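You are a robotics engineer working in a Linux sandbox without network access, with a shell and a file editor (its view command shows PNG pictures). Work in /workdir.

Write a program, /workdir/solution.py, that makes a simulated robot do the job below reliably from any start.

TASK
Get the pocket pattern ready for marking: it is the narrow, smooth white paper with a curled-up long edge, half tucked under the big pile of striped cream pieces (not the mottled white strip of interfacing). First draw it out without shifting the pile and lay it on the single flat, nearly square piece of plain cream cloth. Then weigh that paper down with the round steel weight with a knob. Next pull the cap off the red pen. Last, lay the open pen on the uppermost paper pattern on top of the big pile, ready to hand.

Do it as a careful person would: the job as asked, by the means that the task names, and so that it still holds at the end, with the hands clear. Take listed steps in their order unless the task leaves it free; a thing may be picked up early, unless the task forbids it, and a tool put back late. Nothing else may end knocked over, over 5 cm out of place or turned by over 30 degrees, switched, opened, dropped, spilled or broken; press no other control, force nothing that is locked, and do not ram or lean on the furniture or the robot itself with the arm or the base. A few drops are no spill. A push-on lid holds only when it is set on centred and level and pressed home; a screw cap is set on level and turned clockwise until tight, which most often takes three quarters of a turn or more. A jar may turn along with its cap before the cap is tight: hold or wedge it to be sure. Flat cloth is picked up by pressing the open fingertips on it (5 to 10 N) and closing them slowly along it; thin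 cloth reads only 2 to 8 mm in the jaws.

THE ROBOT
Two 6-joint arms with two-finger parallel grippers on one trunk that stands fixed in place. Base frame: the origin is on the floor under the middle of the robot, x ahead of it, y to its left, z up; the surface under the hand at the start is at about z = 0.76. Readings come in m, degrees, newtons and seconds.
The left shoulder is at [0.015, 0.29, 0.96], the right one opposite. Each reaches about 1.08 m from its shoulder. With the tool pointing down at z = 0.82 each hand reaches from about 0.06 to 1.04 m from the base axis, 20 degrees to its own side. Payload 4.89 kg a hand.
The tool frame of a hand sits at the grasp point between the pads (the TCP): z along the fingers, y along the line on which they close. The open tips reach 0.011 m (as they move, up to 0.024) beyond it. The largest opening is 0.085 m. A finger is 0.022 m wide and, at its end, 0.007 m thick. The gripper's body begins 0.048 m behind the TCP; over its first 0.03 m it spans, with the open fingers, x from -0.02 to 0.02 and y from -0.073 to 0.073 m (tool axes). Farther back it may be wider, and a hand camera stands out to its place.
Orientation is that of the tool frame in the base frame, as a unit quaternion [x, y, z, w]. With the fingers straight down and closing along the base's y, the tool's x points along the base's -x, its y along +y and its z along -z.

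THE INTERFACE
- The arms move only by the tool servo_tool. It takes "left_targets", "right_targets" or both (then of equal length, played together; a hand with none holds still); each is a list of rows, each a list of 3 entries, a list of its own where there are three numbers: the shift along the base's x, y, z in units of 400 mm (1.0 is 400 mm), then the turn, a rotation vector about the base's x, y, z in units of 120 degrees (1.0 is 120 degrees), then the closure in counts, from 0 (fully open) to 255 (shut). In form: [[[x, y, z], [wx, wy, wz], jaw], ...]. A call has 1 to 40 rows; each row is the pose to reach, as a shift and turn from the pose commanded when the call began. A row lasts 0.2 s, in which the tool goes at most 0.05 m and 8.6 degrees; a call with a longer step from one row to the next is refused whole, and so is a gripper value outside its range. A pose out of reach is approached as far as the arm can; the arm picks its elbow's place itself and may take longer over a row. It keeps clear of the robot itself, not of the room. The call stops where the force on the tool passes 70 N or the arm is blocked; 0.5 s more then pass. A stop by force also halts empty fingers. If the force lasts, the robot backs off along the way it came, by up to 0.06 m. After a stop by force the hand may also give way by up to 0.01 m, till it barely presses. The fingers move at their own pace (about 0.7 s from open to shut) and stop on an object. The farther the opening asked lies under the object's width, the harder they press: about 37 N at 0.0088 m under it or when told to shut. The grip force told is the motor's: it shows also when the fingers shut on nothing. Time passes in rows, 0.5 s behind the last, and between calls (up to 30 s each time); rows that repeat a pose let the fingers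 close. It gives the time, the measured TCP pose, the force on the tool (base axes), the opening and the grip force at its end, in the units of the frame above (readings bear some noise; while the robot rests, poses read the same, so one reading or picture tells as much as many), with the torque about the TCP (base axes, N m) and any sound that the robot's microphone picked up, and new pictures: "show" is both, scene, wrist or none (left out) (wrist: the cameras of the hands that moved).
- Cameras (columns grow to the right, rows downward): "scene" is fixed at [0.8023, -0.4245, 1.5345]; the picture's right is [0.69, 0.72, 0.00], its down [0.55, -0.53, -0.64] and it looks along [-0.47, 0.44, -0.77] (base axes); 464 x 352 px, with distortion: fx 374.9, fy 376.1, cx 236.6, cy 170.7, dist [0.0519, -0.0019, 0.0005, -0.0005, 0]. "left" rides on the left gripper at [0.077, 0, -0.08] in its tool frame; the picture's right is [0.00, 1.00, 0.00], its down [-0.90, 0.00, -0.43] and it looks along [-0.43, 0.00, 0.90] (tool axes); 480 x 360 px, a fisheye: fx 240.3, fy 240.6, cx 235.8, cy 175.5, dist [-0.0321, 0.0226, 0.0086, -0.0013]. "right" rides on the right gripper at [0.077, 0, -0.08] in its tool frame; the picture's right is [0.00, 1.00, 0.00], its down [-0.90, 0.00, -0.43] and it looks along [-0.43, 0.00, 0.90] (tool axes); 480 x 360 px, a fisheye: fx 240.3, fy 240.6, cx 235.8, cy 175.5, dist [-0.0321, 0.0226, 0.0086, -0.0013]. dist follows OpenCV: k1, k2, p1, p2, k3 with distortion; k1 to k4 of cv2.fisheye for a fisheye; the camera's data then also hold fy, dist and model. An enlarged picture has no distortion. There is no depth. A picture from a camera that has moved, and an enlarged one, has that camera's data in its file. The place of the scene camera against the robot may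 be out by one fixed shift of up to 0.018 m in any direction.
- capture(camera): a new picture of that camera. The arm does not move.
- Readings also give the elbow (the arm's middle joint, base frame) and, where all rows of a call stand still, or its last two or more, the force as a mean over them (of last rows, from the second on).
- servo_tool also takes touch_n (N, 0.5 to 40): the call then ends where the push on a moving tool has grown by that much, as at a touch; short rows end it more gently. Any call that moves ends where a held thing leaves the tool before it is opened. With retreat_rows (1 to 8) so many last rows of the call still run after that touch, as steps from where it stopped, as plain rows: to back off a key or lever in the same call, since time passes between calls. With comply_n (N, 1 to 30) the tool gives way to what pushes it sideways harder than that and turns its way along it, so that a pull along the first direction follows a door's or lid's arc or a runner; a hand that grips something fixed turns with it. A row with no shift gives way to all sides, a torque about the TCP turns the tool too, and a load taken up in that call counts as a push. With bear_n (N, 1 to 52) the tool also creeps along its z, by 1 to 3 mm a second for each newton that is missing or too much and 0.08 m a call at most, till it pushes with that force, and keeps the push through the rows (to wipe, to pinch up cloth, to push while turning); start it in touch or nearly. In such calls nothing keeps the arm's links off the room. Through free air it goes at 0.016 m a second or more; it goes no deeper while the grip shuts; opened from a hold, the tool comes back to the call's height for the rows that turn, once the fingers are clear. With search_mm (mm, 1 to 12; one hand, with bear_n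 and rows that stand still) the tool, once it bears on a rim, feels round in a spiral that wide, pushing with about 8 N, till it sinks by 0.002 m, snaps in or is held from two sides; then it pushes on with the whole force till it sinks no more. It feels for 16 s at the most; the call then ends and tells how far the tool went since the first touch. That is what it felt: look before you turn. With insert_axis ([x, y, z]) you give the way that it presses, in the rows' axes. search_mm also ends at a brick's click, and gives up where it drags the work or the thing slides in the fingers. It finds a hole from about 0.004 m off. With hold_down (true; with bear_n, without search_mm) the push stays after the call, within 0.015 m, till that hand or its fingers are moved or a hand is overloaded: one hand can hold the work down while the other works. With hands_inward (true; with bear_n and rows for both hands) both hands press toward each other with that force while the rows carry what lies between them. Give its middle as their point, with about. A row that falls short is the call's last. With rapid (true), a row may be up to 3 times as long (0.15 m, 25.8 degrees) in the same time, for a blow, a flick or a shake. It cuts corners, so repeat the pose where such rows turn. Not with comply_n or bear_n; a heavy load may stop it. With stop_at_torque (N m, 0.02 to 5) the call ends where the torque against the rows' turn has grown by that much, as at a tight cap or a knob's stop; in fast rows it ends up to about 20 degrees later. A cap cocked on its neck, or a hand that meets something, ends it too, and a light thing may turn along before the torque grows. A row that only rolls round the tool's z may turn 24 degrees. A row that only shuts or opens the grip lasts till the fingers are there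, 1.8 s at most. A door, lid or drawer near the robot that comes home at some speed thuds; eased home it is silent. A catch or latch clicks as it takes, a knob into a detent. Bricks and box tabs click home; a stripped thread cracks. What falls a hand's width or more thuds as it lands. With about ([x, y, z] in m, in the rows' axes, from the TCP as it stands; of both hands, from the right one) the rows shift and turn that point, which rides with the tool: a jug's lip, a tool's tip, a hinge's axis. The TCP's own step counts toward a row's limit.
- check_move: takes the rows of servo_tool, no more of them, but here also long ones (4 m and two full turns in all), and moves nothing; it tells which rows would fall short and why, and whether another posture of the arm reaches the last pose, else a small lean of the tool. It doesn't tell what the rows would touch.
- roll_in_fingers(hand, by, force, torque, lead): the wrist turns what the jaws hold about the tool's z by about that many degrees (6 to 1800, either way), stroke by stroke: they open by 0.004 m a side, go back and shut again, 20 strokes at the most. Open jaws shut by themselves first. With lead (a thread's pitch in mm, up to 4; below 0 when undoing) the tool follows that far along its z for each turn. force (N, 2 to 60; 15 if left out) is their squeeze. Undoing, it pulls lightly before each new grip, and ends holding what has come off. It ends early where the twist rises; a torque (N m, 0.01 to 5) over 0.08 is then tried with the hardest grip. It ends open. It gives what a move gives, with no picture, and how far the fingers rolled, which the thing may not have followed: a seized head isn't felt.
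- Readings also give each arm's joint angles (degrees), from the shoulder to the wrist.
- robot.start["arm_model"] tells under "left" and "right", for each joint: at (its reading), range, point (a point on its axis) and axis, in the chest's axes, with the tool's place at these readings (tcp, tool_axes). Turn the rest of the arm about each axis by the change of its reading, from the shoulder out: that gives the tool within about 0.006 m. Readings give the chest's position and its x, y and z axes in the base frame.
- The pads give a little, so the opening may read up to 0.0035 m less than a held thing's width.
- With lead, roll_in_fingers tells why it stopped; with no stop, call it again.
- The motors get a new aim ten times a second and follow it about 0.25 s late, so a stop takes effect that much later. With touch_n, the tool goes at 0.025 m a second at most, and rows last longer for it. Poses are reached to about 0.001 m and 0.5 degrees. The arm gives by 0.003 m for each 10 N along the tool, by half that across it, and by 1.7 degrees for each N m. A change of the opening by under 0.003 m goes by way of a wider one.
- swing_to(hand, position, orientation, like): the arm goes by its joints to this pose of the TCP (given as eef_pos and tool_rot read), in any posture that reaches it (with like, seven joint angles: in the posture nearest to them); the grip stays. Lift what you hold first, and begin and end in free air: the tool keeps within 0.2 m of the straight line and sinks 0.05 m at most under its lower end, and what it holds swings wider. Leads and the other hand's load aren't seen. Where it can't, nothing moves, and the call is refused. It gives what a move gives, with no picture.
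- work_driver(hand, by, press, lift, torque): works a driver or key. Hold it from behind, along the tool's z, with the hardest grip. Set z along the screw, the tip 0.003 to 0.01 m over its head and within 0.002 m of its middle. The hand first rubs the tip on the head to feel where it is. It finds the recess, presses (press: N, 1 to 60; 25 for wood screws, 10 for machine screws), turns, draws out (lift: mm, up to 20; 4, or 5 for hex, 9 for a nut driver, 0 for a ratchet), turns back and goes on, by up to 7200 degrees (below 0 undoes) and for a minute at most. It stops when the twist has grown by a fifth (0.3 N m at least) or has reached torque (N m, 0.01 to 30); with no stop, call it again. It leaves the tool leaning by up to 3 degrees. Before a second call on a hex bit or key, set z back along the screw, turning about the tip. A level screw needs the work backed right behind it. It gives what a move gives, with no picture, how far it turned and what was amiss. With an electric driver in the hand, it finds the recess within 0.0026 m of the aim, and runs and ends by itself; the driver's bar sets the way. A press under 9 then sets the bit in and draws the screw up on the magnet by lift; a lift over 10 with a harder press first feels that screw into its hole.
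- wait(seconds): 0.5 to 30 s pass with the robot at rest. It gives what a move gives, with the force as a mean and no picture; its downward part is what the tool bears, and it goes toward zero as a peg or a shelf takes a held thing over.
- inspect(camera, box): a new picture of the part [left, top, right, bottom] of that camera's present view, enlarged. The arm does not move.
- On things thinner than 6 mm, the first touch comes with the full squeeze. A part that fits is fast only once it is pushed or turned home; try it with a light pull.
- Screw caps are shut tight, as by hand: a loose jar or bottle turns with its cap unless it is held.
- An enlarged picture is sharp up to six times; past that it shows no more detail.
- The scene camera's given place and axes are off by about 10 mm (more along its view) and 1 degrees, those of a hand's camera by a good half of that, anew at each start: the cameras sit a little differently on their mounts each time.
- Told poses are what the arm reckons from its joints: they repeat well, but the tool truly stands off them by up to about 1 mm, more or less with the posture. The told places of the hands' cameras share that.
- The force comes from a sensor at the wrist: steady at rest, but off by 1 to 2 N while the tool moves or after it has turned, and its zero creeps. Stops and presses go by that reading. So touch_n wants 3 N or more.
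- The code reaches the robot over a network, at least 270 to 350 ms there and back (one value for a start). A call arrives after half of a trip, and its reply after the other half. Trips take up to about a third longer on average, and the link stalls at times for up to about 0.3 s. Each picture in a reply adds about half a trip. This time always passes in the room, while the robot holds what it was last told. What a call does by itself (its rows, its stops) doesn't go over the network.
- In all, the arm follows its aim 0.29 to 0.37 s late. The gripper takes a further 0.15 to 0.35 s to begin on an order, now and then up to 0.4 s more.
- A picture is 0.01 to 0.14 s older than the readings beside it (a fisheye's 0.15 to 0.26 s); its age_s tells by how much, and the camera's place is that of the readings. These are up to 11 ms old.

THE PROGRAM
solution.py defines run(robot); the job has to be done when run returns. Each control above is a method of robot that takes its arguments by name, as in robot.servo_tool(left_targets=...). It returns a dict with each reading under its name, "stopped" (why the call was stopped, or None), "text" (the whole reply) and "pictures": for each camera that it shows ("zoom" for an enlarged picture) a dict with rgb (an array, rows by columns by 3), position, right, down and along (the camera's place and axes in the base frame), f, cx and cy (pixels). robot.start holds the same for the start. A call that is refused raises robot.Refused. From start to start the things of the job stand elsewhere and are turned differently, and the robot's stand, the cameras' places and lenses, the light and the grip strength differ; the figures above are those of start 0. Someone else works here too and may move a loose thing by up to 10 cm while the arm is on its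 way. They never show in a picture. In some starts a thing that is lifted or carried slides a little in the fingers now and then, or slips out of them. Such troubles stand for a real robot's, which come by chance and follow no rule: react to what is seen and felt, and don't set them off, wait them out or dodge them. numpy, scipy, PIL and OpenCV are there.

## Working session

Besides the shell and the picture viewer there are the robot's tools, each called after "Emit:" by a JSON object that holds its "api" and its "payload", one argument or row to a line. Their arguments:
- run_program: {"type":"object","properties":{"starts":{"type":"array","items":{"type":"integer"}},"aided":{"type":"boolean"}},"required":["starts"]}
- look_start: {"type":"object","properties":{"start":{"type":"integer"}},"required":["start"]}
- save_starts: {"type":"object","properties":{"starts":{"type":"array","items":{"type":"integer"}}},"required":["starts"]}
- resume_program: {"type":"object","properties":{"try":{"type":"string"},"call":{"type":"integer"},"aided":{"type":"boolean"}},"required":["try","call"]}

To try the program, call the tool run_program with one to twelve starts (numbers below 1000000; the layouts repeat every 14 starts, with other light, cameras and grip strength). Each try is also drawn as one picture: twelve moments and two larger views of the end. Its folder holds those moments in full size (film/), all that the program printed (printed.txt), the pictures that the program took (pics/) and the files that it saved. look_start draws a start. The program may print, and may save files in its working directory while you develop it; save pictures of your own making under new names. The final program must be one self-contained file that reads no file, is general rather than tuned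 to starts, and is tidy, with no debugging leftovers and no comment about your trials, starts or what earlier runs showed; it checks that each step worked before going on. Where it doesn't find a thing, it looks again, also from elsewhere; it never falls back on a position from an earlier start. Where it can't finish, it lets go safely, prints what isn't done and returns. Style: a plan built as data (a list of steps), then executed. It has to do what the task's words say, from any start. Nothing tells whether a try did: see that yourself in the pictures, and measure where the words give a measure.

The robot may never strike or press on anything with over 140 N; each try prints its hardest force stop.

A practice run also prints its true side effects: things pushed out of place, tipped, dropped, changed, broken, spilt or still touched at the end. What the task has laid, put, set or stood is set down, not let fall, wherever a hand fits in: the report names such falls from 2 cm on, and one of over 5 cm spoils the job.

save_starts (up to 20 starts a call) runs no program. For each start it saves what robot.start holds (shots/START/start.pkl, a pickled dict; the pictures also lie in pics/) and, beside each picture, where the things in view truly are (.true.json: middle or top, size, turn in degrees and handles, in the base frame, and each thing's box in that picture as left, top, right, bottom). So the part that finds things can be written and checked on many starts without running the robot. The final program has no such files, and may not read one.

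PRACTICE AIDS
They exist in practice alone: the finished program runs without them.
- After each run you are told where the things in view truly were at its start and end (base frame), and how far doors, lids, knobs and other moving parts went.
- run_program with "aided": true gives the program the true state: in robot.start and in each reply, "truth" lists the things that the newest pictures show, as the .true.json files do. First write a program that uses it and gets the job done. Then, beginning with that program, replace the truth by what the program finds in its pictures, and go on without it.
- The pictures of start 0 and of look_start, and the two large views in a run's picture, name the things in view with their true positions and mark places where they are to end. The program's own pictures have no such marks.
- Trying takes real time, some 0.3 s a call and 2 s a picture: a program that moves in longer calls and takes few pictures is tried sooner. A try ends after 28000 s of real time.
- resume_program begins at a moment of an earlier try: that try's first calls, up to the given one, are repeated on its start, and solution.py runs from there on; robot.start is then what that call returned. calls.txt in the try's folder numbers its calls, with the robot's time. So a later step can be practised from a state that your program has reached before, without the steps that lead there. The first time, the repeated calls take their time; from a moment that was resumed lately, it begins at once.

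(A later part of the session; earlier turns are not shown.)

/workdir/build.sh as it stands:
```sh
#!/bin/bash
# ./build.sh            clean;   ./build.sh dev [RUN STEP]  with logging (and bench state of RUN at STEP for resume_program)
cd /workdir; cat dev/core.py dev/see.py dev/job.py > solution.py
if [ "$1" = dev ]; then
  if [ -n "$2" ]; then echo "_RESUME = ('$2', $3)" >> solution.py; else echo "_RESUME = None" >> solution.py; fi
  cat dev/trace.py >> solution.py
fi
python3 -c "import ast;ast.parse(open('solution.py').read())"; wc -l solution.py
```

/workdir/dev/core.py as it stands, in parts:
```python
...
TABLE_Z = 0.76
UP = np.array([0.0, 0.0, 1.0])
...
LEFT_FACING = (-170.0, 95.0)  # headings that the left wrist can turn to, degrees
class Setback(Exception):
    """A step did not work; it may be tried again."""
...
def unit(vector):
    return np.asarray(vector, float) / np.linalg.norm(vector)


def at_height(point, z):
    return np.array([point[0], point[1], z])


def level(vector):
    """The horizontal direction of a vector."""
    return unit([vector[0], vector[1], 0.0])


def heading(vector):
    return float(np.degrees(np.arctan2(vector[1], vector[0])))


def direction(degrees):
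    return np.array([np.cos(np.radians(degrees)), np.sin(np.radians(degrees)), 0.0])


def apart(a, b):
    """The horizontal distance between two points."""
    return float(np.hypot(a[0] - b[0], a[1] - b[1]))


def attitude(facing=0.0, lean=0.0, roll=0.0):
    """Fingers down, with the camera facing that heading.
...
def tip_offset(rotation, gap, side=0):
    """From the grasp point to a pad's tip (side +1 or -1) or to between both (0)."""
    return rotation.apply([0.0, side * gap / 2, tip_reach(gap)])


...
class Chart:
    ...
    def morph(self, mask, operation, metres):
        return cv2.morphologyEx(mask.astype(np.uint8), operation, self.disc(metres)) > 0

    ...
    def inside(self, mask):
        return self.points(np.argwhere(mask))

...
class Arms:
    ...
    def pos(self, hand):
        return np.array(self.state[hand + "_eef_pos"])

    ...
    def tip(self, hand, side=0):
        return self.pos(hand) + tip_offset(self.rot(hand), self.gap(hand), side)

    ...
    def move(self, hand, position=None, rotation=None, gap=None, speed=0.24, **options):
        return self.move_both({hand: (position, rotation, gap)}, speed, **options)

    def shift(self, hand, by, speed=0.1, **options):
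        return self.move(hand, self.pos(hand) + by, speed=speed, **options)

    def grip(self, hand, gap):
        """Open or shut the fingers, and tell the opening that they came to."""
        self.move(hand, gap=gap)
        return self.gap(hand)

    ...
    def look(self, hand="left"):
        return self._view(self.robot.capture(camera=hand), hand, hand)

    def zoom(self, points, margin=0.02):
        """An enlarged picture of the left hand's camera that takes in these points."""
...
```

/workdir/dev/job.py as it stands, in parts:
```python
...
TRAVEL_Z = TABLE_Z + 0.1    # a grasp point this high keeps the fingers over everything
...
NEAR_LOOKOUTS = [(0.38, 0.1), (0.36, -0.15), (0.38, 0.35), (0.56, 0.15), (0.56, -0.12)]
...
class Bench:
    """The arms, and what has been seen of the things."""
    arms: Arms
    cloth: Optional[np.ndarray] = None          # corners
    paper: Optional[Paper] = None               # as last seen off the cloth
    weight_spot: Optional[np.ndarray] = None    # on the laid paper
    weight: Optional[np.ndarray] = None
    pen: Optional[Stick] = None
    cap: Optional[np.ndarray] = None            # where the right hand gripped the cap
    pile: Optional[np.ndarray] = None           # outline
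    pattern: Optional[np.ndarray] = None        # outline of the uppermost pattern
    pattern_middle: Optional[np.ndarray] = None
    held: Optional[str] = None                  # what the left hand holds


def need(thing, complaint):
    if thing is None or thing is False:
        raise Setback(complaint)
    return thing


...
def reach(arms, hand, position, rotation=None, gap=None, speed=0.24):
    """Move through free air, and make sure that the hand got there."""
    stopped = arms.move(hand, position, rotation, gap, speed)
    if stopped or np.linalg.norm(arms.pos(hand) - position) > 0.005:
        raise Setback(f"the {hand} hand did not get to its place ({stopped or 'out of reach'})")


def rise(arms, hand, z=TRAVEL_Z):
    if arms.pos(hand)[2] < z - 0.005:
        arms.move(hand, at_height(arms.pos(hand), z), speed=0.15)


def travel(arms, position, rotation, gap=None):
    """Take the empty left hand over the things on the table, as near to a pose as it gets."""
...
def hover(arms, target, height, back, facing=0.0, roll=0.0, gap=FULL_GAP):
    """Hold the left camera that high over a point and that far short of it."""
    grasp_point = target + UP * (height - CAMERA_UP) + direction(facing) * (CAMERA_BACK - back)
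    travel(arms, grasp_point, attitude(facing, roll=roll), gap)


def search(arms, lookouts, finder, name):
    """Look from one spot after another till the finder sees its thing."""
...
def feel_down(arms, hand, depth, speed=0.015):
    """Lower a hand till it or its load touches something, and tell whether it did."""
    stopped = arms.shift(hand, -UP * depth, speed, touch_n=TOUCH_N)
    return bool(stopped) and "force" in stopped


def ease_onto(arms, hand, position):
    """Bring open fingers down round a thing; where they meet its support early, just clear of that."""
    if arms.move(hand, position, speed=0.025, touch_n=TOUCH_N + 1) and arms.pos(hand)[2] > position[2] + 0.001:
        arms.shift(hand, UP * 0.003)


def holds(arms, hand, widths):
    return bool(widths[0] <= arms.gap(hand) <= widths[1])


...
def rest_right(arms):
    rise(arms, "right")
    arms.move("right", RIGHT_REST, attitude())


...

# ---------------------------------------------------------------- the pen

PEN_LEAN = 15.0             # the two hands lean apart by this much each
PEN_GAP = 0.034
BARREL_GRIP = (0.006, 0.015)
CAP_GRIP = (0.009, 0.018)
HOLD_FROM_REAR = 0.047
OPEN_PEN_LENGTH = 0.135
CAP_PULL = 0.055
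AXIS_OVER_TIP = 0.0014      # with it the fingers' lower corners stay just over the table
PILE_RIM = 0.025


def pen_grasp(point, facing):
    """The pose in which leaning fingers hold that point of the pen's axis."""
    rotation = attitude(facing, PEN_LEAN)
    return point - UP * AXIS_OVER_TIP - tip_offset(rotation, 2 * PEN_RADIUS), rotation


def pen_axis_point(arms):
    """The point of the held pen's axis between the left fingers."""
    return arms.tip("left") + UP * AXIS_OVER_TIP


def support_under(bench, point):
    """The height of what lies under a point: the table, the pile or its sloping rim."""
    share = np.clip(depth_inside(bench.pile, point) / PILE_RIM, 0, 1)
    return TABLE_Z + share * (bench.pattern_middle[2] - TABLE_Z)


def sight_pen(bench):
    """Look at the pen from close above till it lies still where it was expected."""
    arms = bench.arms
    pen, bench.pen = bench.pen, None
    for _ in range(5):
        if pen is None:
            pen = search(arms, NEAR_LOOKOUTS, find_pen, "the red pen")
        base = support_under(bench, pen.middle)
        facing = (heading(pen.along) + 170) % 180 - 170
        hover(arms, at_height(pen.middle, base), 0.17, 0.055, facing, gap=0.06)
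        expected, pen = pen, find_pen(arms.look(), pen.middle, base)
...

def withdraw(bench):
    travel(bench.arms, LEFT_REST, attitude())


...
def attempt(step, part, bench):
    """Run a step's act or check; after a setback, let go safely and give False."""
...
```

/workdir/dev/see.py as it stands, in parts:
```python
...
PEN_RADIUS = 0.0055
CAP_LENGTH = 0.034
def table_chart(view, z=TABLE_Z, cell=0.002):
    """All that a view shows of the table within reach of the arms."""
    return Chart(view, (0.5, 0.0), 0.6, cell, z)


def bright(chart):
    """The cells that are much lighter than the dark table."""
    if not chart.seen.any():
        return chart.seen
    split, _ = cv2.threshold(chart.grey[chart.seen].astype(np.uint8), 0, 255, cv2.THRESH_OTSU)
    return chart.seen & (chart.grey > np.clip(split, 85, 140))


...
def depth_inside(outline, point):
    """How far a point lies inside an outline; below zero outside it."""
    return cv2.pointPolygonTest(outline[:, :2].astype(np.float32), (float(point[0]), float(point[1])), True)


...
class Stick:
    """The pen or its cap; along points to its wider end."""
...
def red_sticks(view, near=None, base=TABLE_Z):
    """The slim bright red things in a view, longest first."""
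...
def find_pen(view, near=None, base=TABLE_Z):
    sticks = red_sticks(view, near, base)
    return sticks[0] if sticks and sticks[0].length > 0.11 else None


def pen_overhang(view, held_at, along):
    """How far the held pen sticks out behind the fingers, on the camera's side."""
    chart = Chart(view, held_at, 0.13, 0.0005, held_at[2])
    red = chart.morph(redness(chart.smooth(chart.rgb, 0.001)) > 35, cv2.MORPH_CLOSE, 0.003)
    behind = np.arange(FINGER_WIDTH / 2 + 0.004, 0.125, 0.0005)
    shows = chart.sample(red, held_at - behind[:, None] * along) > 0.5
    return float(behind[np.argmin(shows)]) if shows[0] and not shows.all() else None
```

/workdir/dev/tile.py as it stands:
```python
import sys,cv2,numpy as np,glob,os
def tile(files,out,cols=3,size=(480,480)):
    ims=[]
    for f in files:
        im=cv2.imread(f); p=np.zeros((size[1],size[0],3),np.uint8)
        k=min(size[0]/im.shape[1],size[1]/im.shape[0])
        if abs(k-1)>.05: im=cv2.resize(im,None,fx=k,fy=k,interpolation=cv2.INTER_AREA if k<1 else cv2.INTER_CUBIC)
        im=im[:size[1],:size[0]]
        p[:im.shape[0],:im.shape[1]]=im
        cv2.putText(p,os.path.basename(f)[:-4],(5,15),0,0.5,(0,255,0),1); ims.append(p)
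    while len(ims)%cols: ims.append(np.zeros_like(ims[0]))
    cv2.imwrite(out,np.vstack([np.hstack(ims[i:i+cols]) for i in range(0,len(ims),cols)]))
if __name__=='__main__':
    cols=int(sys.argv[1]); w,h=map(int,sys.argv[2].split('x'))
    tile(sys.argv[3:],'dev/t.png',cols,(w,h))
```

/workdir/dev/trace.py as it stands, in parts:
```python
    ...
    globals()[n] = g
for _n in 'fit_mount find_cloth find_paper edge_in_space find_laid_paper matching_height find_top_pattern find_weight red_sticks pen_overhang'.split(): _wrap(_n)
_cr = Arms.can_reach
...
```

View /workdir/dev/t.png

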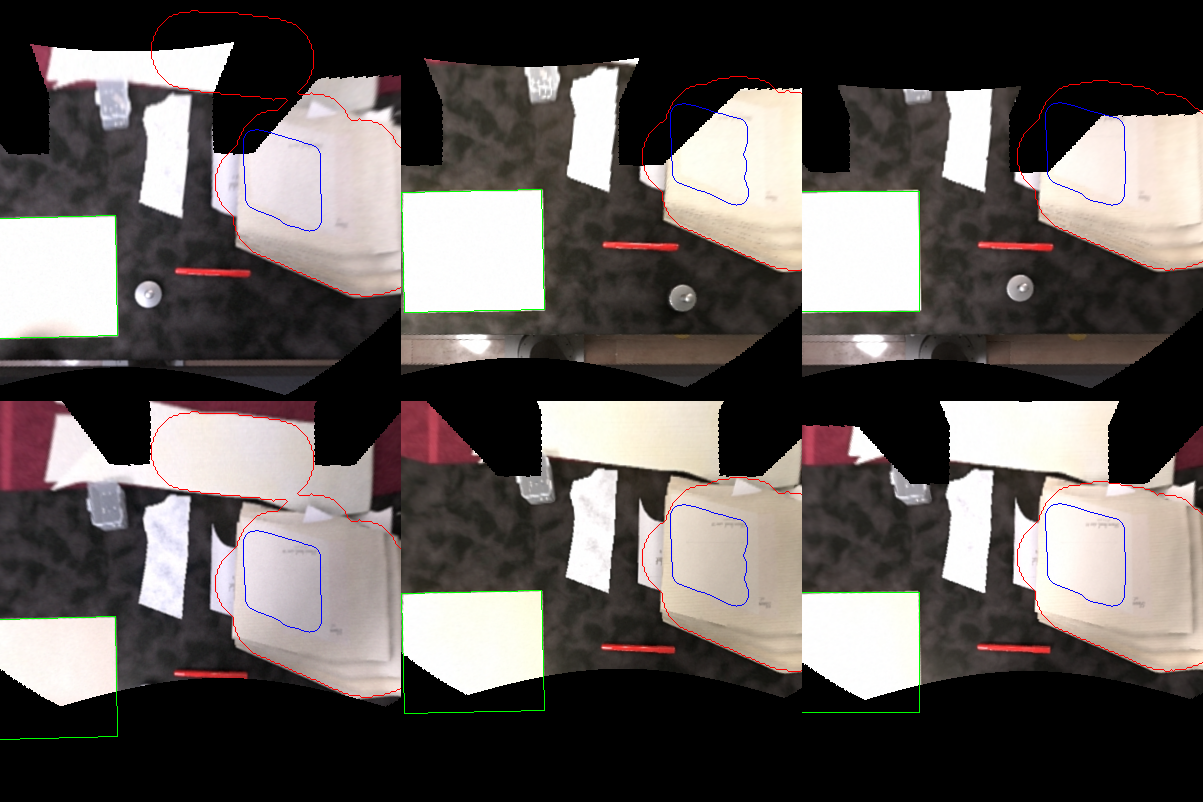

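```bash
cd /workdir && cp dev/job.py dev/job_016.py && cp dev/see.py dev/see_016.py && cp dev/core.py dev/core_016.py && python3 - <<'E'
import re
s=open('dev/see.py').read()
s=s.replace('''def pen_overhang(view''','''def pen_in_space(views, near):
    """The pen with its ends at their true heights, where the sight lines of two views meet."""
    above, aside = (find_pen(view, near) for view in views)
    if above is None or aside is None:
        return None
    first, second = (view.position for view in views)
    ends = []
    for seen, again in zip(above.ends, aside.ends[::1 if above.along @ aside.along > 0 else -1]):
        lines = np.column_stack([seen - first, second - again])
        shares = np.linalg.lstsq(lines, second - first, rcond=None)[0]
        end = first + shares[0] * (seen - first)
        if np.linalg.norm(first + lines @ shares - second) > 0.006 or not -0.008 < end[2] - seen[2] < 0.05:
            return None
        ends.append(end if end[2] - seen[2] > 0.004 else seen)
    return Stick(np.mean(ends, axis=0), unit(ends[1] - ends[0]), float(np.linalg.norm(ends[1] - ends[0])))


def find_bare_spot(view, near, least_x):
    """The spot next to a point at which the table has room for the pen, lying across, and for the fingers."""
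    chart = table_chart(view, cell=0.004)
    bare = chart.seen & ~chart.morph(bright(chart), cv2.MORPH_OPEN, 0.012)
    spots = chart.inside(ndimage.minimum_filter(bare, [int(side / chart.cell) for side in (0.1, 0.22)]))
    return min(spots[spots[:, 0] > least_x], key=lambda spot: apart(spot, near), default=None)


def pen_overhang(view''')
open('dev/see.py','w').write(s)

s=open('dev/job.py').read()
a=s.index('# ---------------------------------------------------------------- the pen')
b=s.index('def withdraw(')
new='''# ---------------------------------------------------------------- the pen

PEN_LEAN = 15.0             # the two hands lean apart by this much each
PEN_GAP = 0.034
BARREL_GRIP = (0.006, 0.015)
CAP_GRIP = (0.009, 0.018)
HOLD_FROM_REAR = 0.047
OPEN_PEN_LENGTH = 0.135
CAPPED_PEN_LENGTH = 0.148
CAP_PULL = 0.055
AXIS_OVER_TIP = 0.0014      # with it the fingers' lower corners stay just over the table
PEN_CLEARANCE = 0.018


def rightward(along):
    """That direction or its opposite, whichever the left hand faces with more ease."""
    return along if LEFT_FACING[0] <= heading(along) < LEFT_FACING[0] + 180 else -along


def pen_grasp(point, along):
    """The pose in which leaning fingers hold that point of the pen's axis."""
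    rotation = attitude(heading(along), PEN_LEAN + np.degrees(np.arcsin(along[2])))
    return point - UP * AXIS_OVER_TIP - tip_offset(rotation, 2 * PEN_RADIUS), rotation


def pen_axis_point(arms, hand="left"):
    """The point of the held pen's axis between the fingers."""
    return arms.tip(hand) + UP * AXIS_OVER_TIP


def is_open(pen):
    return pen.length < (OPEN_PEN_LENGTH + CAPPED_PEN_LENGTH) / 2


def sight_pen(bench):
    """The pen in space, from a close look from its side and one from above."""
    arms = bench.arms
    for _ in range(5):
        rough = bench.pen or search(arms, NEAR_LOOKOUTS, find_pen, "the red pen")
        facing = heading(rightward(rough.along))
        views = []
        for aside, roll in ((0.04, 22.0), (0.0, 0.0)):
            hover(arms, rough.middle + direction(facing + 90) * aside, 0.17, 0.05, facing, roll, 0.06)
            views.insert(0, arms.zoom(rough.ends, 0.035))
        bench.pen = pen_in_space(views, rough.middle)
        if bench.pen is not None:
            return bench.pen
        bench.pen = find_pen(arms.look())
    raise Setback("the red pen is not in plain view")


def take_pen(bench, pen):
    """Grip the barrel with the left hand."""
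    arms = bench.arms
    along = rightward(pen.along)
    hold = pen.middle - along * (pen.length / 2 - HOLD_FROM_REAR)
    grasp, rotation = pen_grasp(hold, along)
    near_pile = depth_inside(bench.pile, hold) > -PEN_GAP
    over = grasp + UP * (PEN_CLEARANCE + near_pile * max(0.0, bench.pattern_middle[2] - hold[2]))
    travel(arms, over + UP * 0.022, rotation, PEN_GAP)
    reach(arms, "left", over, rotation, speed=0.1)
    overhang = pen_overhang(arms.look(), hold, level(along))
    need(overhang is not None and abs(overhang - HOLD_FROM_REAR) < 0.015, "the pen is no longer under the fingers")
    ease_onto(arms, "left", grasp - UP * min(0.003, hold[2] - PEN_RADIUS - TABLE_Z))
    arms.grip("left", 0.0)
    need(holds(arms, "left", BARREL_GRIP), "the fingers missed the pen")
    bench.held, bench.pen = "the pen", None


def held_overhang(bench):
    arms = bench.arms
    return need(pen_overhang(arms.look(), pen_axis_point(arms), direction(arms.facing("left"))),
                "the pen does not sit well in the fingers")


def put_pen(bench, spot, length, turn=0.0):
    """Lift the held pen over the pile's height, turn it by some degrees and lay its middle on a spot."""
    arms = bench.arms
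    facing = arms.facing("left")
    lift = max(0.012, bench.pattern_middle[2] + PEN_CLEARANCE - arms.tip("left")[2])
    carry(bench, arms.pos("left") + UP * lift, BARREL_GRIP, attitude(facing, PEN_LEAN), speed=0.08)
    along = direction(facing + turn)
    laid, rotation = pen_grasp(spot - along * (length / 2 - held_overhang(bench)), along)
    carry(bench, at_height(laid, arms.pos("left")[2]), BARREL_GRIP, rotation)
    need(feel_down(arms, "left", arms.tip("left")[2] - spot[2] + 0.005, 0.012), "the pen did not come to rest")
    arms.shift("left", UP * 0.0015)
    arms.grip("left", 0.022)
    bench.held = None
    rise(arms, "left")


def lies_handy(bench, pen):
    """Whether the cap points to the right hand's side, with room round it for the fingers."""
    cap = pen.ends[1] - pen.along * CAP_LENGTH / 2
    return abs(heading(pen.along) + 90) < 40 and depth_inside(bench.pile, cap) < -0.03


def shift_pen(bench, pen):
    """Lay the capped pen on bare table, with its cap towards the right hand."""
    arms = bench.arms
    least_x = bench.cloth[:, 0].min() + 0.05
    spot = search(arms, NEAR_LOOKOUTS, lambda view: find_bare_spot(view, pen.middle, least_x), "room for the pen")
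    take_pen(bench, pen)
    wanted = -90 if direction(arms.facing("left")) @ pen.along > 0 else 90
    put_pen(bench, spot, pen.length, min(wanted - arms.facing("left"), 150))


def uncap(bench):
    """Hold the cap on the table with the right hand and draw the pen out of it with the left."""
    arms = bench.arms
    pen = sight_pen(bench)
    if is_open(pen):
        return
    if not lies_handy(bench, pen):
        shift_pen(bench, pen)
        pen = sight_pen(bench)
        need(lies_handy(bench, pen), "the right hand cannot get at the cap")
    take_pen(bench, pen)
    along = direction(arms.facing("left"))
    cap = pen_axis_point(arms) + along * (pen.length - held_overhang(bench) - CAP_LENGTH / 2)
    grasp, rotation = pen_grasp(cap, -along)
    reach(arms, "right", grasp + along * 0.04 + UP * 0.09, rotation, PEN_GAP)
    reach(arms, "right", grasp + UP * PEN_CLEARANCE, rotation, speed=0.12)
    ease_onto(arms, "right", grasp)
    arms.grip("right", 0.0)
    need(holds(arms, "right", CAP_GRIP), "the fingers missed the cap")
    carry(bench, arms.pos("left") - along * CAP_PULL + UP * 0.003, BARREL_GRIP, speed=0.025)
    need(holds(arms, "right", CAP_GRIP), "the cap slipped out of the fingers")
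    arms.grip("right", PEN_GAP)


def cap_is_off(bench):
    """The right hand must see the cap lying by itself as it backs away; a pen let go of must be seen open."""
    arms = bench.arms
    if not bench.held:
        return is_open(sight_pen(bench))
    cap = pen_axis_point(arms, "right")
    rise(arms, "right", TRAVEL_Z + 0.01)
    sticks = red_sticks(arms.look("right"), cap)
    rest_right(arms)
    return any(stick.length < 1.6 * CAP_LENGTH and apart(stick.middle, cap) < 0.06 for stick in sticks)


def lay_pen(bench):
    """Lay the open pen across the middle of the uppermost pattern."""
    if not bench.held:
        take_pen(bench, sight_pen(bench))
    put_pen(bench, bench.pattern_middle, OPEN_PEN_LENGTH)


def pen_is_laid(bench):
    arms = bench.arms
    hover(arms, bench.pattern_middle, 0.2, 0.06, arms.facing("left"), gap=0.06)
    bench.pen = find_pen(arms.look(), bench.pattern_middle, bench.pattern_middle[2])
    return (bench.pen is not None and depth_inside(bench.pattern, bench.pen.middle) > 0.04
            and all(depth_inside(bench.pattern, end) > -0.005 for end in bench.pen.ends))


'''
s=s[:a]+new+s[b:]
s=s.replace("    cap: Optional[np.ndarray] = None            # where the right hand gripped the cap\n","")
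open('dev/job.py','w').write(s)

t=open('dev/trace.py').read()
t=t.replace("red_sticks pen_overhang'","red_sticks pen_overhang pen_in_space find_bare_spot'")
t+='''
import os as _os
if _os.path.exists('/workdir/dev/hook.py'): exec(open('/workdir/dev/hook.py').read())
'''
open('dev/trace.py','w').write(t)
E
cat > dev/hook.py <<'E'
# practice only: the robot itself lets the pen go part of the way along, to exercise the re-pick code
_DROP = [0.25, 0.25, 0.25, 0.3, 0.4]
_carry = carry
def carry(bench, position, widths, rotation=None, speed=0.12):
    a = bench.arms
    if _DROP and bench.held == 'the pen' and _sys._getframe(1).f_code.co_name == 'put_pen' and apart(position, a.pos('left')) > 0.02:
        f = _DROP.pop(0)
        a.move('left', a.pos('left') + f * (position - a.pos('left')), speed=speed)
        a.grip('left', 0.016); a.grip('left', 0.0)
        print('   dropped at', np.round(a.tip('left'), 3))
        bench.held = None
        raise Setback('test drop')
    return _carry(bench, position, widths, rotation, speed)
E
grep '####' runs/016_start217/log.txt; ./build.sh dev 016_start217 4
```

```text
#### step 0 find the square cloth and calibrate the camera on it after call 0
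#### step 1 find the pile and its uppermost pattern after call 7
#### step 2 draw out the pocket pattern and lay it on the cloth after call 12
#### step 3 weigh the paper down after call 33
#### step 4 pull the cap off the pen after call 46
#### step 5 lay the open pen on the uppermost pattern after call 65
#### step 6 take the hands clear after call 74
1342 solution.py
```

```bash
cd /workdir && python3 - <<'E'
s=open('dev/job.py').read()
s=s.replace("CAPPED_PEN_LENGTH = 0.148\n","CAPPED_FROM = 0.138         # a pen whose red part is shorter has no cap on\n")
s=s.replace('''def is_open(pen):
    return pen.length < (OPEN_PEN_LENGTH + CAPPED_PEN_LENGTH) / 2


''','')
s=s.replace("if is_open(pen):","if pen.length < CAPPED_FROM:").replace("return is_open(sight_pen(bench))","return sight_pen(bench).length < CAPPED_FROM")
open('dev/job.py','w').write(s)
E
./build.sh dev 016_start217 4
```

```text
1338 solution.py
```

Emit:
{"api": "resume_program", "payload": {
  "try": "016_start217",
  "call": 46
}}

```text
start 217: the program ran to its end; ended at 296 s after 128 calls; force stops 0; side effects: none; picture: runs/017_start217/film.png
truly, at the start (base frame, m): pocket pattern middle [0.549, -0.153, 0.761], its own corners [[0.603, -0.184, 0.76], [0.656, -0.125, 0.762], [0.486, -0.121, 0.768], [0.463, -0.194, 0.76]], 100% lying open; pressing cloth middle [0.347, 0.207, 0.76], its own corners [[0.47, 0.07, 0.76], [0.464, 0.349, 0.76], [0.225, 0.345, 0.761], [0.23, 0.065, 0.761]], 100% lying open; pattern weight middle [0.212, 0.022, 0.775], turned -162.0 degrees; red fabric pen middle [0.357, -0.117, 0.766], turned -180.0 degrees; sleeve head pattern middle [0.545, -0.266, 0.783], its own corners [[0.614, -0.345, 0.783], [0.651, -0.182, 0.783], [0.488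, -0.189, 0.783], [0.424, -0.348, 0.783]], 100% lying open; collar pattern middle [0.616, -0.323, 0.777], its own corners [[0.662, -0.356, 0.777], [0.685, -0.308, 0.777], [0.565, -0.275, 0.777], [0.552, -0.352, 0.777]], 100% lying open; sleeve vent pattern middle [0.521, -0.318, 0.783], its own corners [[0.614, -0.376, 0.783], [0.623, -0.254, 0.783], [0.439, -0.258, 0.783], [0.414, -0.386, 0.783]], 100% lying open; folded top sleeve middle [0.522, -0.331, 0.782], its own corners [[0.651, -0.173, 0.777], [0.662, -0.178, 0.78], [0.435, -0.163, 0.781], [0.429, -0.163, 0.778]], 54% lying open; cuff pattern middle [0.607, -0.435, 0.76], its own corners [[0.689, -0.483, 0.76], [0.67, -0.388, 0.76], [0.532, -0.389, 0.76], [0.538, -0.478, 0.76]], 100% lying open; folded side panel middle [0.513, -0.349, 0.777], its own corners [[0.661, -0.179, 0.772], [0.671, -0.184, 0.775], [0.427, -0.169, 0.775], [0.421, -0.169, 0.773]], 54% lying open; folded front panel middle [0.5, -0.364, 0.772], its own corners [[0.674, -0.179, 0.767], [0.684, -0.184, 0.769], [0.422, -0.169, 0.77], [0.416, -0.168, 0.767]], 53% lying open; folded back panel middle [0.498, -0.361, 0.763], its own corners [[0.686, -0.182, 0.761], [0.696, -0.186, 0.764], [0.416, -0.172, 0.764], [0.41, -0.171, 0.761]], 55% lying open; thread end middle [0.664, -0.508, 0.76]; pin box lid middle [0.683, 0.074, 0.79], turned to -0.0 degrees (shut 0.0, open 175.0); folded pocket bag middle [0.58, -0.617, 0.803], its own corners [[0.48, -0.689, 0.798], [0.482, -0.678, 0.8], [0.684, -0.676, 0.81], [0.683, -0.687, 0.808]], 54% lying open; folded suiting middle [0.585, -0.618, 0.789], its own corners [[0.396, -0.524, 0.776], [0.392, -0.527, 0.786], [0.415, -0.721, 0.791], [0.425, -0.72, 0.783]], 52% lying open
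truly, at the end (base frame, m): pocket pattern middle [0.362, 0.223, 0.762], its own corners [[0.331, 0.169, 0.763], [0.39, 0.116, 0.765], [0.395, 0.286, 0.767], [0.321, 0.309, 0.763]], 100% lying open; pressing cloth middle [0.347, 0.207, 0.76], its own corners [[0.47, 0.07, 0.76], [0.464, 0.349, 0.76], [0.225, 0.345, 0.761], [0.23, 0.065, 0.761]], 100% lying open; pattern weight middle [0.363, 0.225, 0.776], turned -161.0 degrees; red fabric pen middle [0.545, -0.271, 0.788], turned -173.0 degrees; sleeve head pattern middle [0.544, -0.265, 0.783], its own corners [[0.611, -0.346, 0.783], [0.653, -0.183, 0.783], [0.489, -0.186, 0.783], [0.421, -0.343, 0.783]], 100% lying open; folded pocket bag middle [0.58, -0.617, 0.803], its own corners [[0.48, -0.689, 0.798], [0.482, -0.678, 0.8], [0.684, -0.676, 0.81], [0.683, -0.687, 0.808]], 54% lying open; folded suiting middle [0.585, -0.618, 0.789], its own corners [[0.396, -0.524, 0.776], [0.392, -0.527, 0.786], [0.415, -0.721, 0.791], [0.425, -0.72, 0.783]], 52% lying open; folded lining middle [0.583, -0.642, 0.77], its own corners [[0.387, -0.541, 0.765], [0.397, -0.544, 0.773], [0.393, -0.741, 0.774], [0.383, -0.741, 0.765]], 54% lying open; cuff pattern middle [0.607, -0.435, 0.76], its own corners [[0.689, -0.483, 0.76], [0.67, -0.388, 0.76], [0.532, -0.389, 0.76], [0.538, -0.478, 0.76]], 100% lying open; folded front panel middle [0.5, -0.364, 0.772], its own corners [[0.674, -0.179, 0.767], [0.684, -0.184, 0.769], [0.422, -0.169, 0.77], [0.416, -0.168, 0.767]], 53% lying open; folded back panel middle [0.498, -0.361, 0.763], its own corners [[0.686, -0.182, 0.761], [0.696, -0.186, 0.764], [0.416, -0.172, 0.764], [0.41, -0.171, 0.761]], 55% lying open; folded side panel middle [0.513, -0.349, 0.777], its own corners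 [[0.661, -0.179, 0.772], [0.671, -0.184, 0.775], [0.427, -0.17, 0.775], [0.421, -0.169, 0.773]], 54% lying open; sleeve vent pattern middle [0.522, -0.318, 0.783], its own corners [[0.615, -0.376, 0.783], [0.623, -0.253, 0.783], [0.439, -0.258, 0.783], [0.415, -0.385, 0.783]], 100% lying open; folded top sleeve middle [0.522, -0.331, 0.782], its own corners [[0.651, -0.173, 0.777], [0.662, -0.178, 0.78], [0.437, -0.162, 0.781], [0.429, -0.163, 0.778]], 54% lying open; pin box lid middle [0.683, 0.074, 0.79], turned to -0.0 degrees (shut 0.0, open 175.0); pin box middle [0.683, 0.074, 0.773], turned -173.0 degrees
truly, parts that move: pin box lid turns from 0 (shut) to 175 (open) degrees: -0 at the start, -0 to -0 on the way, -0 at the end
   dropped at [ 0.408 -0.095  0.801]
lay the open pen on the uppermost pattern: test drop
   dropped at [ 0.439 -0.128  0.802]
lay the open pen on the uppermost pattern: test drop
   dropped at [ 0.465 -0.152  0.799]
lay the open pen on the uppermost pattern: test drop
   dropped at [ 0.491 -0.169  0.798]
lay the open pen on the uppermost pattern: test drop
   dropped at [ 0.511 -0.198  0.801]
lay the open pen on the uppermost pattern: test drop
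All steps are done.
```

```bash
cd /workdir && grep -E "pen_in_space|ease_onto|grip<take_pen|pen_overhang|==|feel_down" runs/017_start217/log.txt | cut -c1-210
```

```text
    pen_in_space -> {'middle': [0.358, -0.1242, 0.7655], 'along': [-0.0497, -0.9988, 0.0], 'length': 0.1473}
    pen_overhang -> 0.0505
[96.4] ease_onto<take_pen<uncap left p=[0.3597, -0.0915, 0.788] F=[-0.1, -0.3, 0.0] gap=0.0338 gf=0.0  
[98.1] grip<take_pen<uncap left p=[0.3597, -0.0915, 0.7881] F=[-0.3, -0.4, 0.0] gap=0.0101 gf=31.6  
    pen_overhang -> 0.0515
[106.2] ease_onto<uncap right p=[0.3549, -0.183, 0.7878] F=[0.0, 0.4, 0.6] gap=0.0346 gf=0.1  
== uncap -> True
== cap_is_off -> True
    pen_overhang -> 0.0515
== lay_pen -> False
== pen_is_laid -> False
    pen_in_space -> {'middle': [0.4067, -0.1076, 0.7655], 'along': [-0.051, 0.9987, 0.0], 'length': 0.1331}
    pen_overhang -> 0.051
[151.3] ease_onto<take_pen<lay_pen left p=[0.4046, -0.0813, 0.7874] F=[0.4, 0.5, 0.3] gap=0.0346 gf=0.1  
[153.0] grip<take_pen<lay_pen left p=[0.4046, -0.0813, 0.7876] F=[0.5, 0.1, 0.0] gap=0.0104 gf=31.3  
    pen_overhang -> 0.051
== lay_pen -> False
== pen_is_laid -> False
    pen_in_space -> {'middle': [0.4404, -0.1457, 0.7812], 'along': [-0.0546, 0.9707, -0.2342], 'length': 0.1339}
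    pen_overhang -> 0.058
[184.5] ease_onto<take_pen<lay_pen left p=[0.4389, -0.1142, 0.7935] F=[-0.1, 0.6, 0.2] gap=0.0346 gf=0.1  
[186.1] grip<take_pen<lay_pen left p=[0.439, -0.1142, 0.7935] F=[-0.2, 0.1, -0.4] gap=0.0104 gf=31.2  
    pen_overhang -> 0.047
== lay_pen -> False
== pen_is_laid -> False
    pen_in_space -> {'middle': [0.4768, -0.1598, 0.7844], 'along': [-0.1941, 0.9397, -0.2816], 'length': 0.1343}
    pen_overhang -> 0.0595
[217.1] ease_onto<take_pen<lay_pen left p=[0.4703, -0.1287, 0.7951] F=[0.3, -0.3, -0.2] gap=0.0346 gf=0.1  
[218.9] grip<take_pen<lay_pen left p=[0.4703, -0.1287, 0.7953] F=[0.0, -0.2, 0.3] gap=0.0104 gf=31.8  
    pen_overhang -> 0.048
== lay_pen -> False
== pen_is_laid -> False
    pen_in_space -> {'middle': [0.4934, -0.1847, 0.7877], 'along': [-0.1265, 0.9908, -0.0484], 'length': 0.133}
    pen_overhang -> 0.0515
[249.7] ease_onto<take_pen<lay_pen left p=[0.4905, -0.158, 0.8055] F=[0.4, -0.1, 0.2] gap=0.0346 gf=0.2  
[251.4] grip<take_pen<lay_pen left p=[0.4903, -0.1581, 0.8055] F=[0.1, -0.2, 0.3] gap=0.0104 gf=32.1  
    pen_overhang -> 0.049
== lay_pen -> False
== pen_is_laid -> False
    pen_in_space -> {'middle': [0.5135, -0.2162, 0.7881], 'along': [-0.1262, 0.992, -0.0092], 'length': 0.1326}
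    pen_overhang -> 0.0505
[275.8] ease_onto<take_pen<lay_pen left p=[0.5104, -0.1911, 0.8069] F=[-0.6, 0.1, 1.4] gap=0.0338 gf=0.0  
[278.0] grip<take_pen<lay_pen left p=[0.5102, -0.1909, 0.807] F=[-0.1, 0.0, 0.5] gap=0.0104 gf=32.0  
    pen_overhang -> 0.052
[285.2] feel_down<put_pen<lay_pen left p=[0.5398, -0.2458, 0.8067] F=[0.1, -0.5, 2.8] gap=0.0104 gf=31.8 stopped in row 10 (left hand): the force on the tool changed by as much as was asked; the commanded pose 
== lay_pen -> True
== pen_is_laid -> True
== withdraw -> True
```

View /workdir/runs/017_start217/film.png

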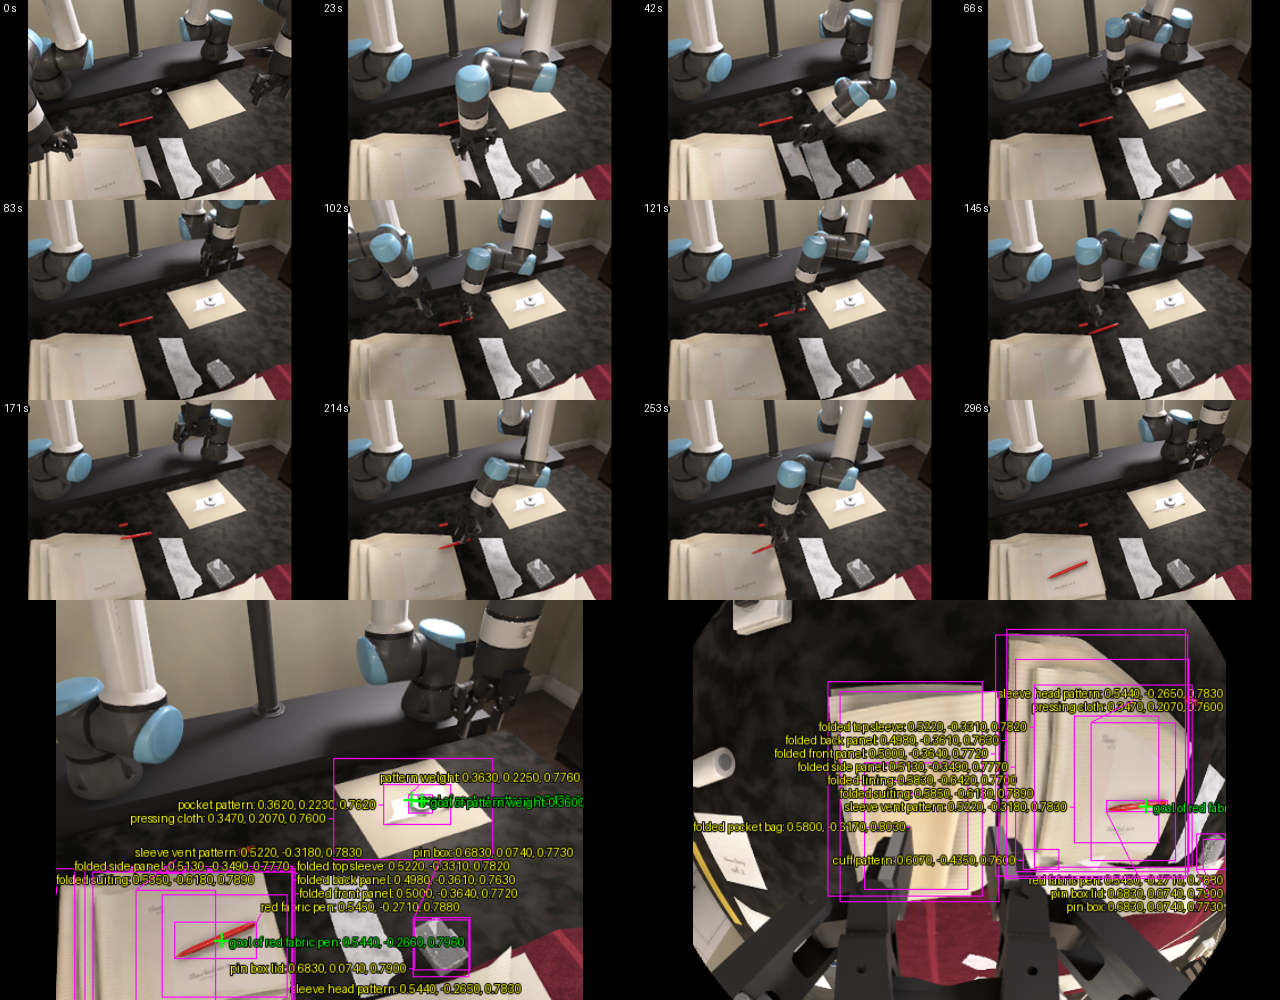

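```bash
cd /workdir && sed -i 's/^CAPPED_FROM = 0.138 /CAPPED_FROM = 0.141 /' dev/job.py && cp dev/hook.py dev/hook_drop.py && cat > dev/hook.py <<'E'
# practice only: the robot itself lays the pen awkwardly, to exercise shift_pen
_co2 = carry_out
def carry_out(step, bench):
    if step.act is uncap:
        def place(spot, turn):
            pen = sight_pen(bench); take_pen(bench, pen); put_pen(bench, at_height(spot, TABLE_Z), pen.length, turn)
        def mend():
            for _ in range(3):
                pen = sight_pen(bench); print('  pen', np.round(pen.middle, 3), round(heading(pen.along)), round(pen.length, 3), lies_handy(bench, pen))
                if lies_handy(bench, pen): return
                shift_pen(bench, pen)
        for spot, turn in (((0.33, -0.08), 150), ((0.43, -0.07), -65)):
            attempt(step, lambda b: place(spot, turn), bench); attempt(step, lambda b: mend(), bench)
        attempt(step, lambda b: place((0.385, -0.19), -10), bench)
    return _co2(step, bench)
E
./build.sh dev 016_start217 4
```

```text
1338 solution.py
```

Emit:
{"api": "resume_program", "payload": {
  "try": "016_start217",
  "call": 46
}}

```text
start 217: the program ran to its end; ended at 449 s after 187 calls; force stops 0; side effects: none; picture: runs/018_start217/film.png
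truly, at the start (base frame, m): pocket pattern middle [0.549, -0.153, 0.761], its own corners [[0.603, -0.184, 0.76], [0.656, -0.125, 0.762], [0.486, -0.121, 0.768], [0.463, -0.194, 0.76]], 100% lying open; pressing cloth middle [0.347, 0.207, 0.76], its own corners [[0.47, 0.07, 0.76], [0.464, 0.349, 0.76], [0.225, 0.345, 0.761], [0.23, 0.065, 0.761]], 100% lying open; pattern weight middle [0.212, 0.022, 0.775], turned -162.0 degrees; red fabric pen middle [0.357, -0.117, 0.766], turned -180.0 degrees; sleeve head pattern middle [0.545, -0.266, 0.783], its own corners [[0.614, -0.345, 0.783], [0.651, -0.182, 0.783], [0.488, -0.189, 0.783], [0.424, -0.348, 0.783]], 100% lying open; collar pattern middle [0.616, -0.323, 0.777], its own corners [[0.662, -0.356, 0.777], [0.685, -0.308, 0.777], [0.565, -0.275, 0.777], [0.552, -0.352, 0.777]], 100% lying open; sleeve vent pattern middle [0.521, -0.318, 0.783], its own corners [[0.614, -0.376, 0.783], [0.623, -0.254, 0.783], [0.439, -0.258, 0.783], [0.414, -0.386, 0.783]], 100% lying open; folded top sleeve middle [0.522, -0.331, 0.782], its own corners [[0.651, -0.173, 0.777], [0.662, -0.178, 0.78], [0.435, -0.163, 0.781], [0.429, -0.163, 0.778]], 54% lying open; cuff pattern middle [0.607, -0.435, 0.76], its own corners [[0.689, -0.483, 0.76], [0.67, -0.388, 0.76], [0.532, -0.389, 0.76], [0.538, -0.478, 0.76]], 100% lying open; folded side panel middle [0.513, -0.349, 0.777], its own corners [[0.661, -0.179, 0.772], [0.671, -0.184, 0.775], [0.427, -0.169, 0.775], [0.421, -0.169, 0.773]], 54% lying open; folded front panel middle [0.5, -0.364, 0.772], its own corners [[0.674, -0.179, 0.767], [0.684, -0.184, 0.769], [0.422, -0.169, 0.77], [0.416, -0.168, 0.767]], 53% lying open; folded back panel middle [0.498, -0.361, 0.763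], its own corners [[0.686, -0.182, 0.761], [0.696, -0.186, 0.764], [0.416, -0.172, 0.764], [0.41, -0.171, 0.761]], 55% lying open; thread end middle [0.664, -0.508, 0.76]; pin box lid middle [0.683, 0.074, 0.79], turned to -0.0 degrees (shut 0.0, open 175.0); folded pocket bag middle [0.58, -0.617, 0.803], its own corners [[0.48, -0.689, 0.798], [0.482, -0.678, 0.8], [0.684, -0.676, 0.81], [0.683, -0.687, 0.808]], 54% lying open; folded suiting middle [0.585, -0.618, 0.789], its own corners [[0.396, -0.524, 0.776], [0.392, -0.527, 0.786], [0.415, -0.721, 0.791], [0.425, -0.72, 0.783]], 52% lying open
truly, at the end (base frame, m): pocket pattern middle [0.362, 0.223, 0.762], its own corners [[0.331, 0.169, 0.763], [0.39, 0.116, 0.765], [0.395, 0.286, 0.767], [0.321, 0.309, 0.763]], 100% lying open; pressing cloth middle [0.347, 0.207, 0.76], its own corners [[0.47, 0.07, 0.76], [0.464, 0.349, 0.76], [0.225, 0.345, 0.761], [0.23, 0.065, 0.761]], 100% lying open; pattern weight middle [0.363, 0.225, 0.776], turned -161.0 degrees; red fabric pen middle [0.543, -0.27, 0.788], turned -179.0 degrees; sleeve head pattern middle [0.545, -0.266, 0.783], its own corners [[0.614, -0.345, 0.785], [0.651, -0.181, 0.783], [0.487, -0.189, 0.783], [0.424, -0.348, 0.783]], 100% lying open; folded pocket bag middle [0.58, -0.617, 0.803], its own corners [[0.48, -0.689, 0.798], [0.482, -0.678, 0.8], [0.684, -0.676, 0.81], [0.683, -0.687, 0.808]], 54% lying open; folded suiting middle [0.585, -0.618, 0.789], its own corners [[0.396, -0.524, 0.776], [0.392, -0.527, 0.786], [0.415, -0.721, 0.791], [0.425, -0.72, 0.783]], 52% lying open; folded lining middle [0.583, -0.642, 0.77], its own corners [[0.387, -0.541, 0.765], [0.397, -0.544, 0.773], [0.393, -0.741, 0.774], [0.383, -0.741, 0.765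]], 54% lying open; cuff pattern middle [0.607, -0.435, 0.76], its own corners [[0.689, -0.483, 0.76], [0.67, -0.388, 0.76], [0.532, -0.389, 0.76], [0.538, -0.478, 0.76]], 100% lying open; folded front panel middle [0.5, -0.364, 0.772], its own corners [[0.674, -0.179, 0.767], [0.684, -0.184, 0.769], [0.422, -0.169, 0.77], [0.416, -0.169, 0.767]], 53% lying open; folded back panel middle [0.498, -0.361, 0.763], its own corners [[0.686, -0.181, 0.761], [0.696, -0.186, 0.764], [0.416, -0.172, 0.764], [0.41, -0.172, 0.761]], 55% lying open; folded side panel middle [0.513, -0.349, 0.777], its own corners [[0.661, -0.179, 0.772], [0.671, -0.184, 0.775], [0.427, -0.17, 0.775], [0.421, -0.169, 0.773]], 54% lying open; sleeve vent pattern middle [0.522, -0.318, 0.783], its own corners [[0.614, -0.376, 0.784], [0.623, -0.253, 0.783], [0.439, -0.258, 0.783], [0.415, -0.386, 0.783]], 100% lying open; folded top sleeve middle [0.522, -0.331, 0.782], its own corners [[0.651, -0.173, 0.777], [0.662, -0.178, 0.78], [0.435, -0.163, 0.781], [0.429, -0.163, 0.778]], 54% lying open; pin box lid middle [0.683, 0.074, 0.79], turned to -0.0 degrees (shut 0.0, open 175.0); pin box middle [0.683, 0.074, 0.773], turned -173.0 degrees
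truly, parts that move: pin box lid turns from 0 (shut) to 175 (open) degrees: -0 at the start, -0 to -0 on the way, -0 at the end
  pen [ 0.331 -0.08   0.765] 56 0.145 False
  pen [ 0.336 -0.087  0.766] -154 0.147 False
  pen [ 0.337 -0.093  0.765] -91 0.147 True
  pen [ 0.427 -0.074  0.766] -156 0.147 False
  pen [ 0.426 -0.069  0.765] -90 0.147 True
All steps are done.
```

```bash
cd /workdir && grep -E "pen_in_space|find_bare|ease_onto|grip<take_pen|grip<uncap|==|feel_down|stopped" runs/018_start217/log.txt | cut -c1-190 | tail -32; python3 dev/tile.py 2>&1 | tail -1; ls runs/018_start217/film
```

```text
[239.6] grip<take_pen<place<<lambda> left p=[0.3378, -0.0598, 0.7878] F=[-0.1, 0.1, -0.5] gap=0.0108 gf=32.0  
[249.7] feel_down<put_pen<place<<lambda> left p=[0.4556, -0.0588, 0.7878] F=[0.4, 0.1, 1.2] gap=0.0104 gf=31.6 stopped in row 18 (left hand): the force on the tool changed by as much as was 
== <lambda> -> True
    pen_in_space -> {'middle': [0.4268, -0.0736, 0.7655], 'along': [-0.9101, -0.4143, 0.0], 'length': 0.1471}
    find_bare_spot -> [0.424, -0.064, 0.76]
[290.6] ease_onto<take_pen<shift_pen<mend<<lambda> left p=[0.4574, -0.0597, 0.7878] F=[-0.2, 0.2, -0.3] gap=0.0346 gf=0.1  
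[292.3] grip<take_pen<shift_pen<mend<<lambda> left p=[0.4574, -0.0597, 0.7879] F=[0.2, 0.1, -0.5] gap=0.0104 gf=31.6  
[302.5] feel_down<put_pen<shift_pen<mend<<lambda> left p=[0.4239, -0.0355, 0.7877] F=[0.3, 0.1, 0.5] gap=0.0104 gf=32.2 stopped in row 18 (left hand): the force on the tool changed by as muc
    pen_in_space -> {'middle': [0.4258, -0.0685, 0.7655], 'along': [-0.0005, -1.0, 0.0], 'length': 0.1465}
== <lambda> -> True
    pen_in_space -> {'middle': [0.4261, -0.0685, 0.7655], 'along': [-0.0019, -1.0, 0.0], 'length': 0.147}
[331.6] ease_onto<take_pen<place<<lambda> left p=[0.4261, -0.0355, 0.7876] F=[0.1, 0.3, -0.1] gap=0.0346 gf=0.0  
[333.1] grip<take_pen<place<<lambda> left p=[0.4262, -0.0355, 0.7875] F=[-0.3, 0.1, -0.2] gap=0.0108 gf=31.5  
[342.8] feel_down<put_pen<place<<lambda> left p=[0.3903, -0.1615, 0.7874] F=[0.3, 0.2, 0.4] gap=0.0104 gf=31.6 stopped in row 18 (left hand): the force on the tool changed by as much as was 
== <lambda> -> True
    pen_in_space -> {'middle': [0.3786, -0.1926, 0.7655], 'along': [-0.2122, -0.9772, 0.0], 'length': 0.1472}
    find_bare_spot -> [0.32, -0.16, 0.76]
[372.4] ease_onto<take_pen<shift_pen<uncap left p=[0.3856, -0.1604, 0.7878] F=[0.0, -0.1, -0.4] gap=0.0346 gf=0.0  
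[374.3] grip<take_pen<shift_pen<uncap left p=[0.3857, -0.1603, 0.788] F=[-0.1, -0.1, 0.2] gap=0.0101 gf=31.8  
[383.3] feel_down<put_pen<shift_pen<uncap left p=[0.3201, -0.1308, 0.7878] F=[-0.3, 0.1, 1.6] gap=0.0101 gf=31.7 stopped in row 18 (left hand): the force on the tool changed by as much as wa
    pen_in_space -> {'middle': [0.3223, -0.1635, 0.7655], 'along': [-0.0035, -1.0, 0.0], 'length': 0.1465}
[405.9] ease_onto<take_pen<uncap left p=[0.3226, -0.1304, 0.7876] F=[0.3, -0.6, 0.1] gap=0.0335 gf=0.1  
[407.6] grip<take_pen<uncap left p=[0.3227, -0.1304, 0.7877] F=[0.2, -0.4, 0.1] gap=0.0104 gf=31.9  
[415.7] ease_onto<uncap right p=[0.3225, -0.2219, 0.7874] F=[0.2, -0.6, 0.0] gap=0.0346 gf=0.1  
[417.3] grip<uncap right p=[0.3223, -0.2219, 0.7874] F=[-0.3, -0.6, 0.0] gap=0.0122 gf=32.0  
[422.7] grip<uncap right p=[0.3224, -0.2219, 0.7874] F=[0.1, 0.4, 0.0] gap=0.0335 gf=0.0  
== uncap -> True
== cap_is_off -> True
[438.1] feel_down<put_pen<lay_pen left p=[0.5431, -0.2438, 0.8084] F=[0.1, -0.1, 1.4] gap=0.0101 gf=32.0 stopped in row 10 (left hand): the force on the tool changed by as much as was asked;
== lay_pen -> True
== pen_is_laid -> True
== withdraw -> True
IndexError: list index out of range
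00_82s.png
01_100s.png
02_111s.png
03_132s.png
04_159s.png
05_191s.png
06_213s.png
07_251s.png
08_298s.png
09_351s.png
10_392s.png
11_449s.png
```

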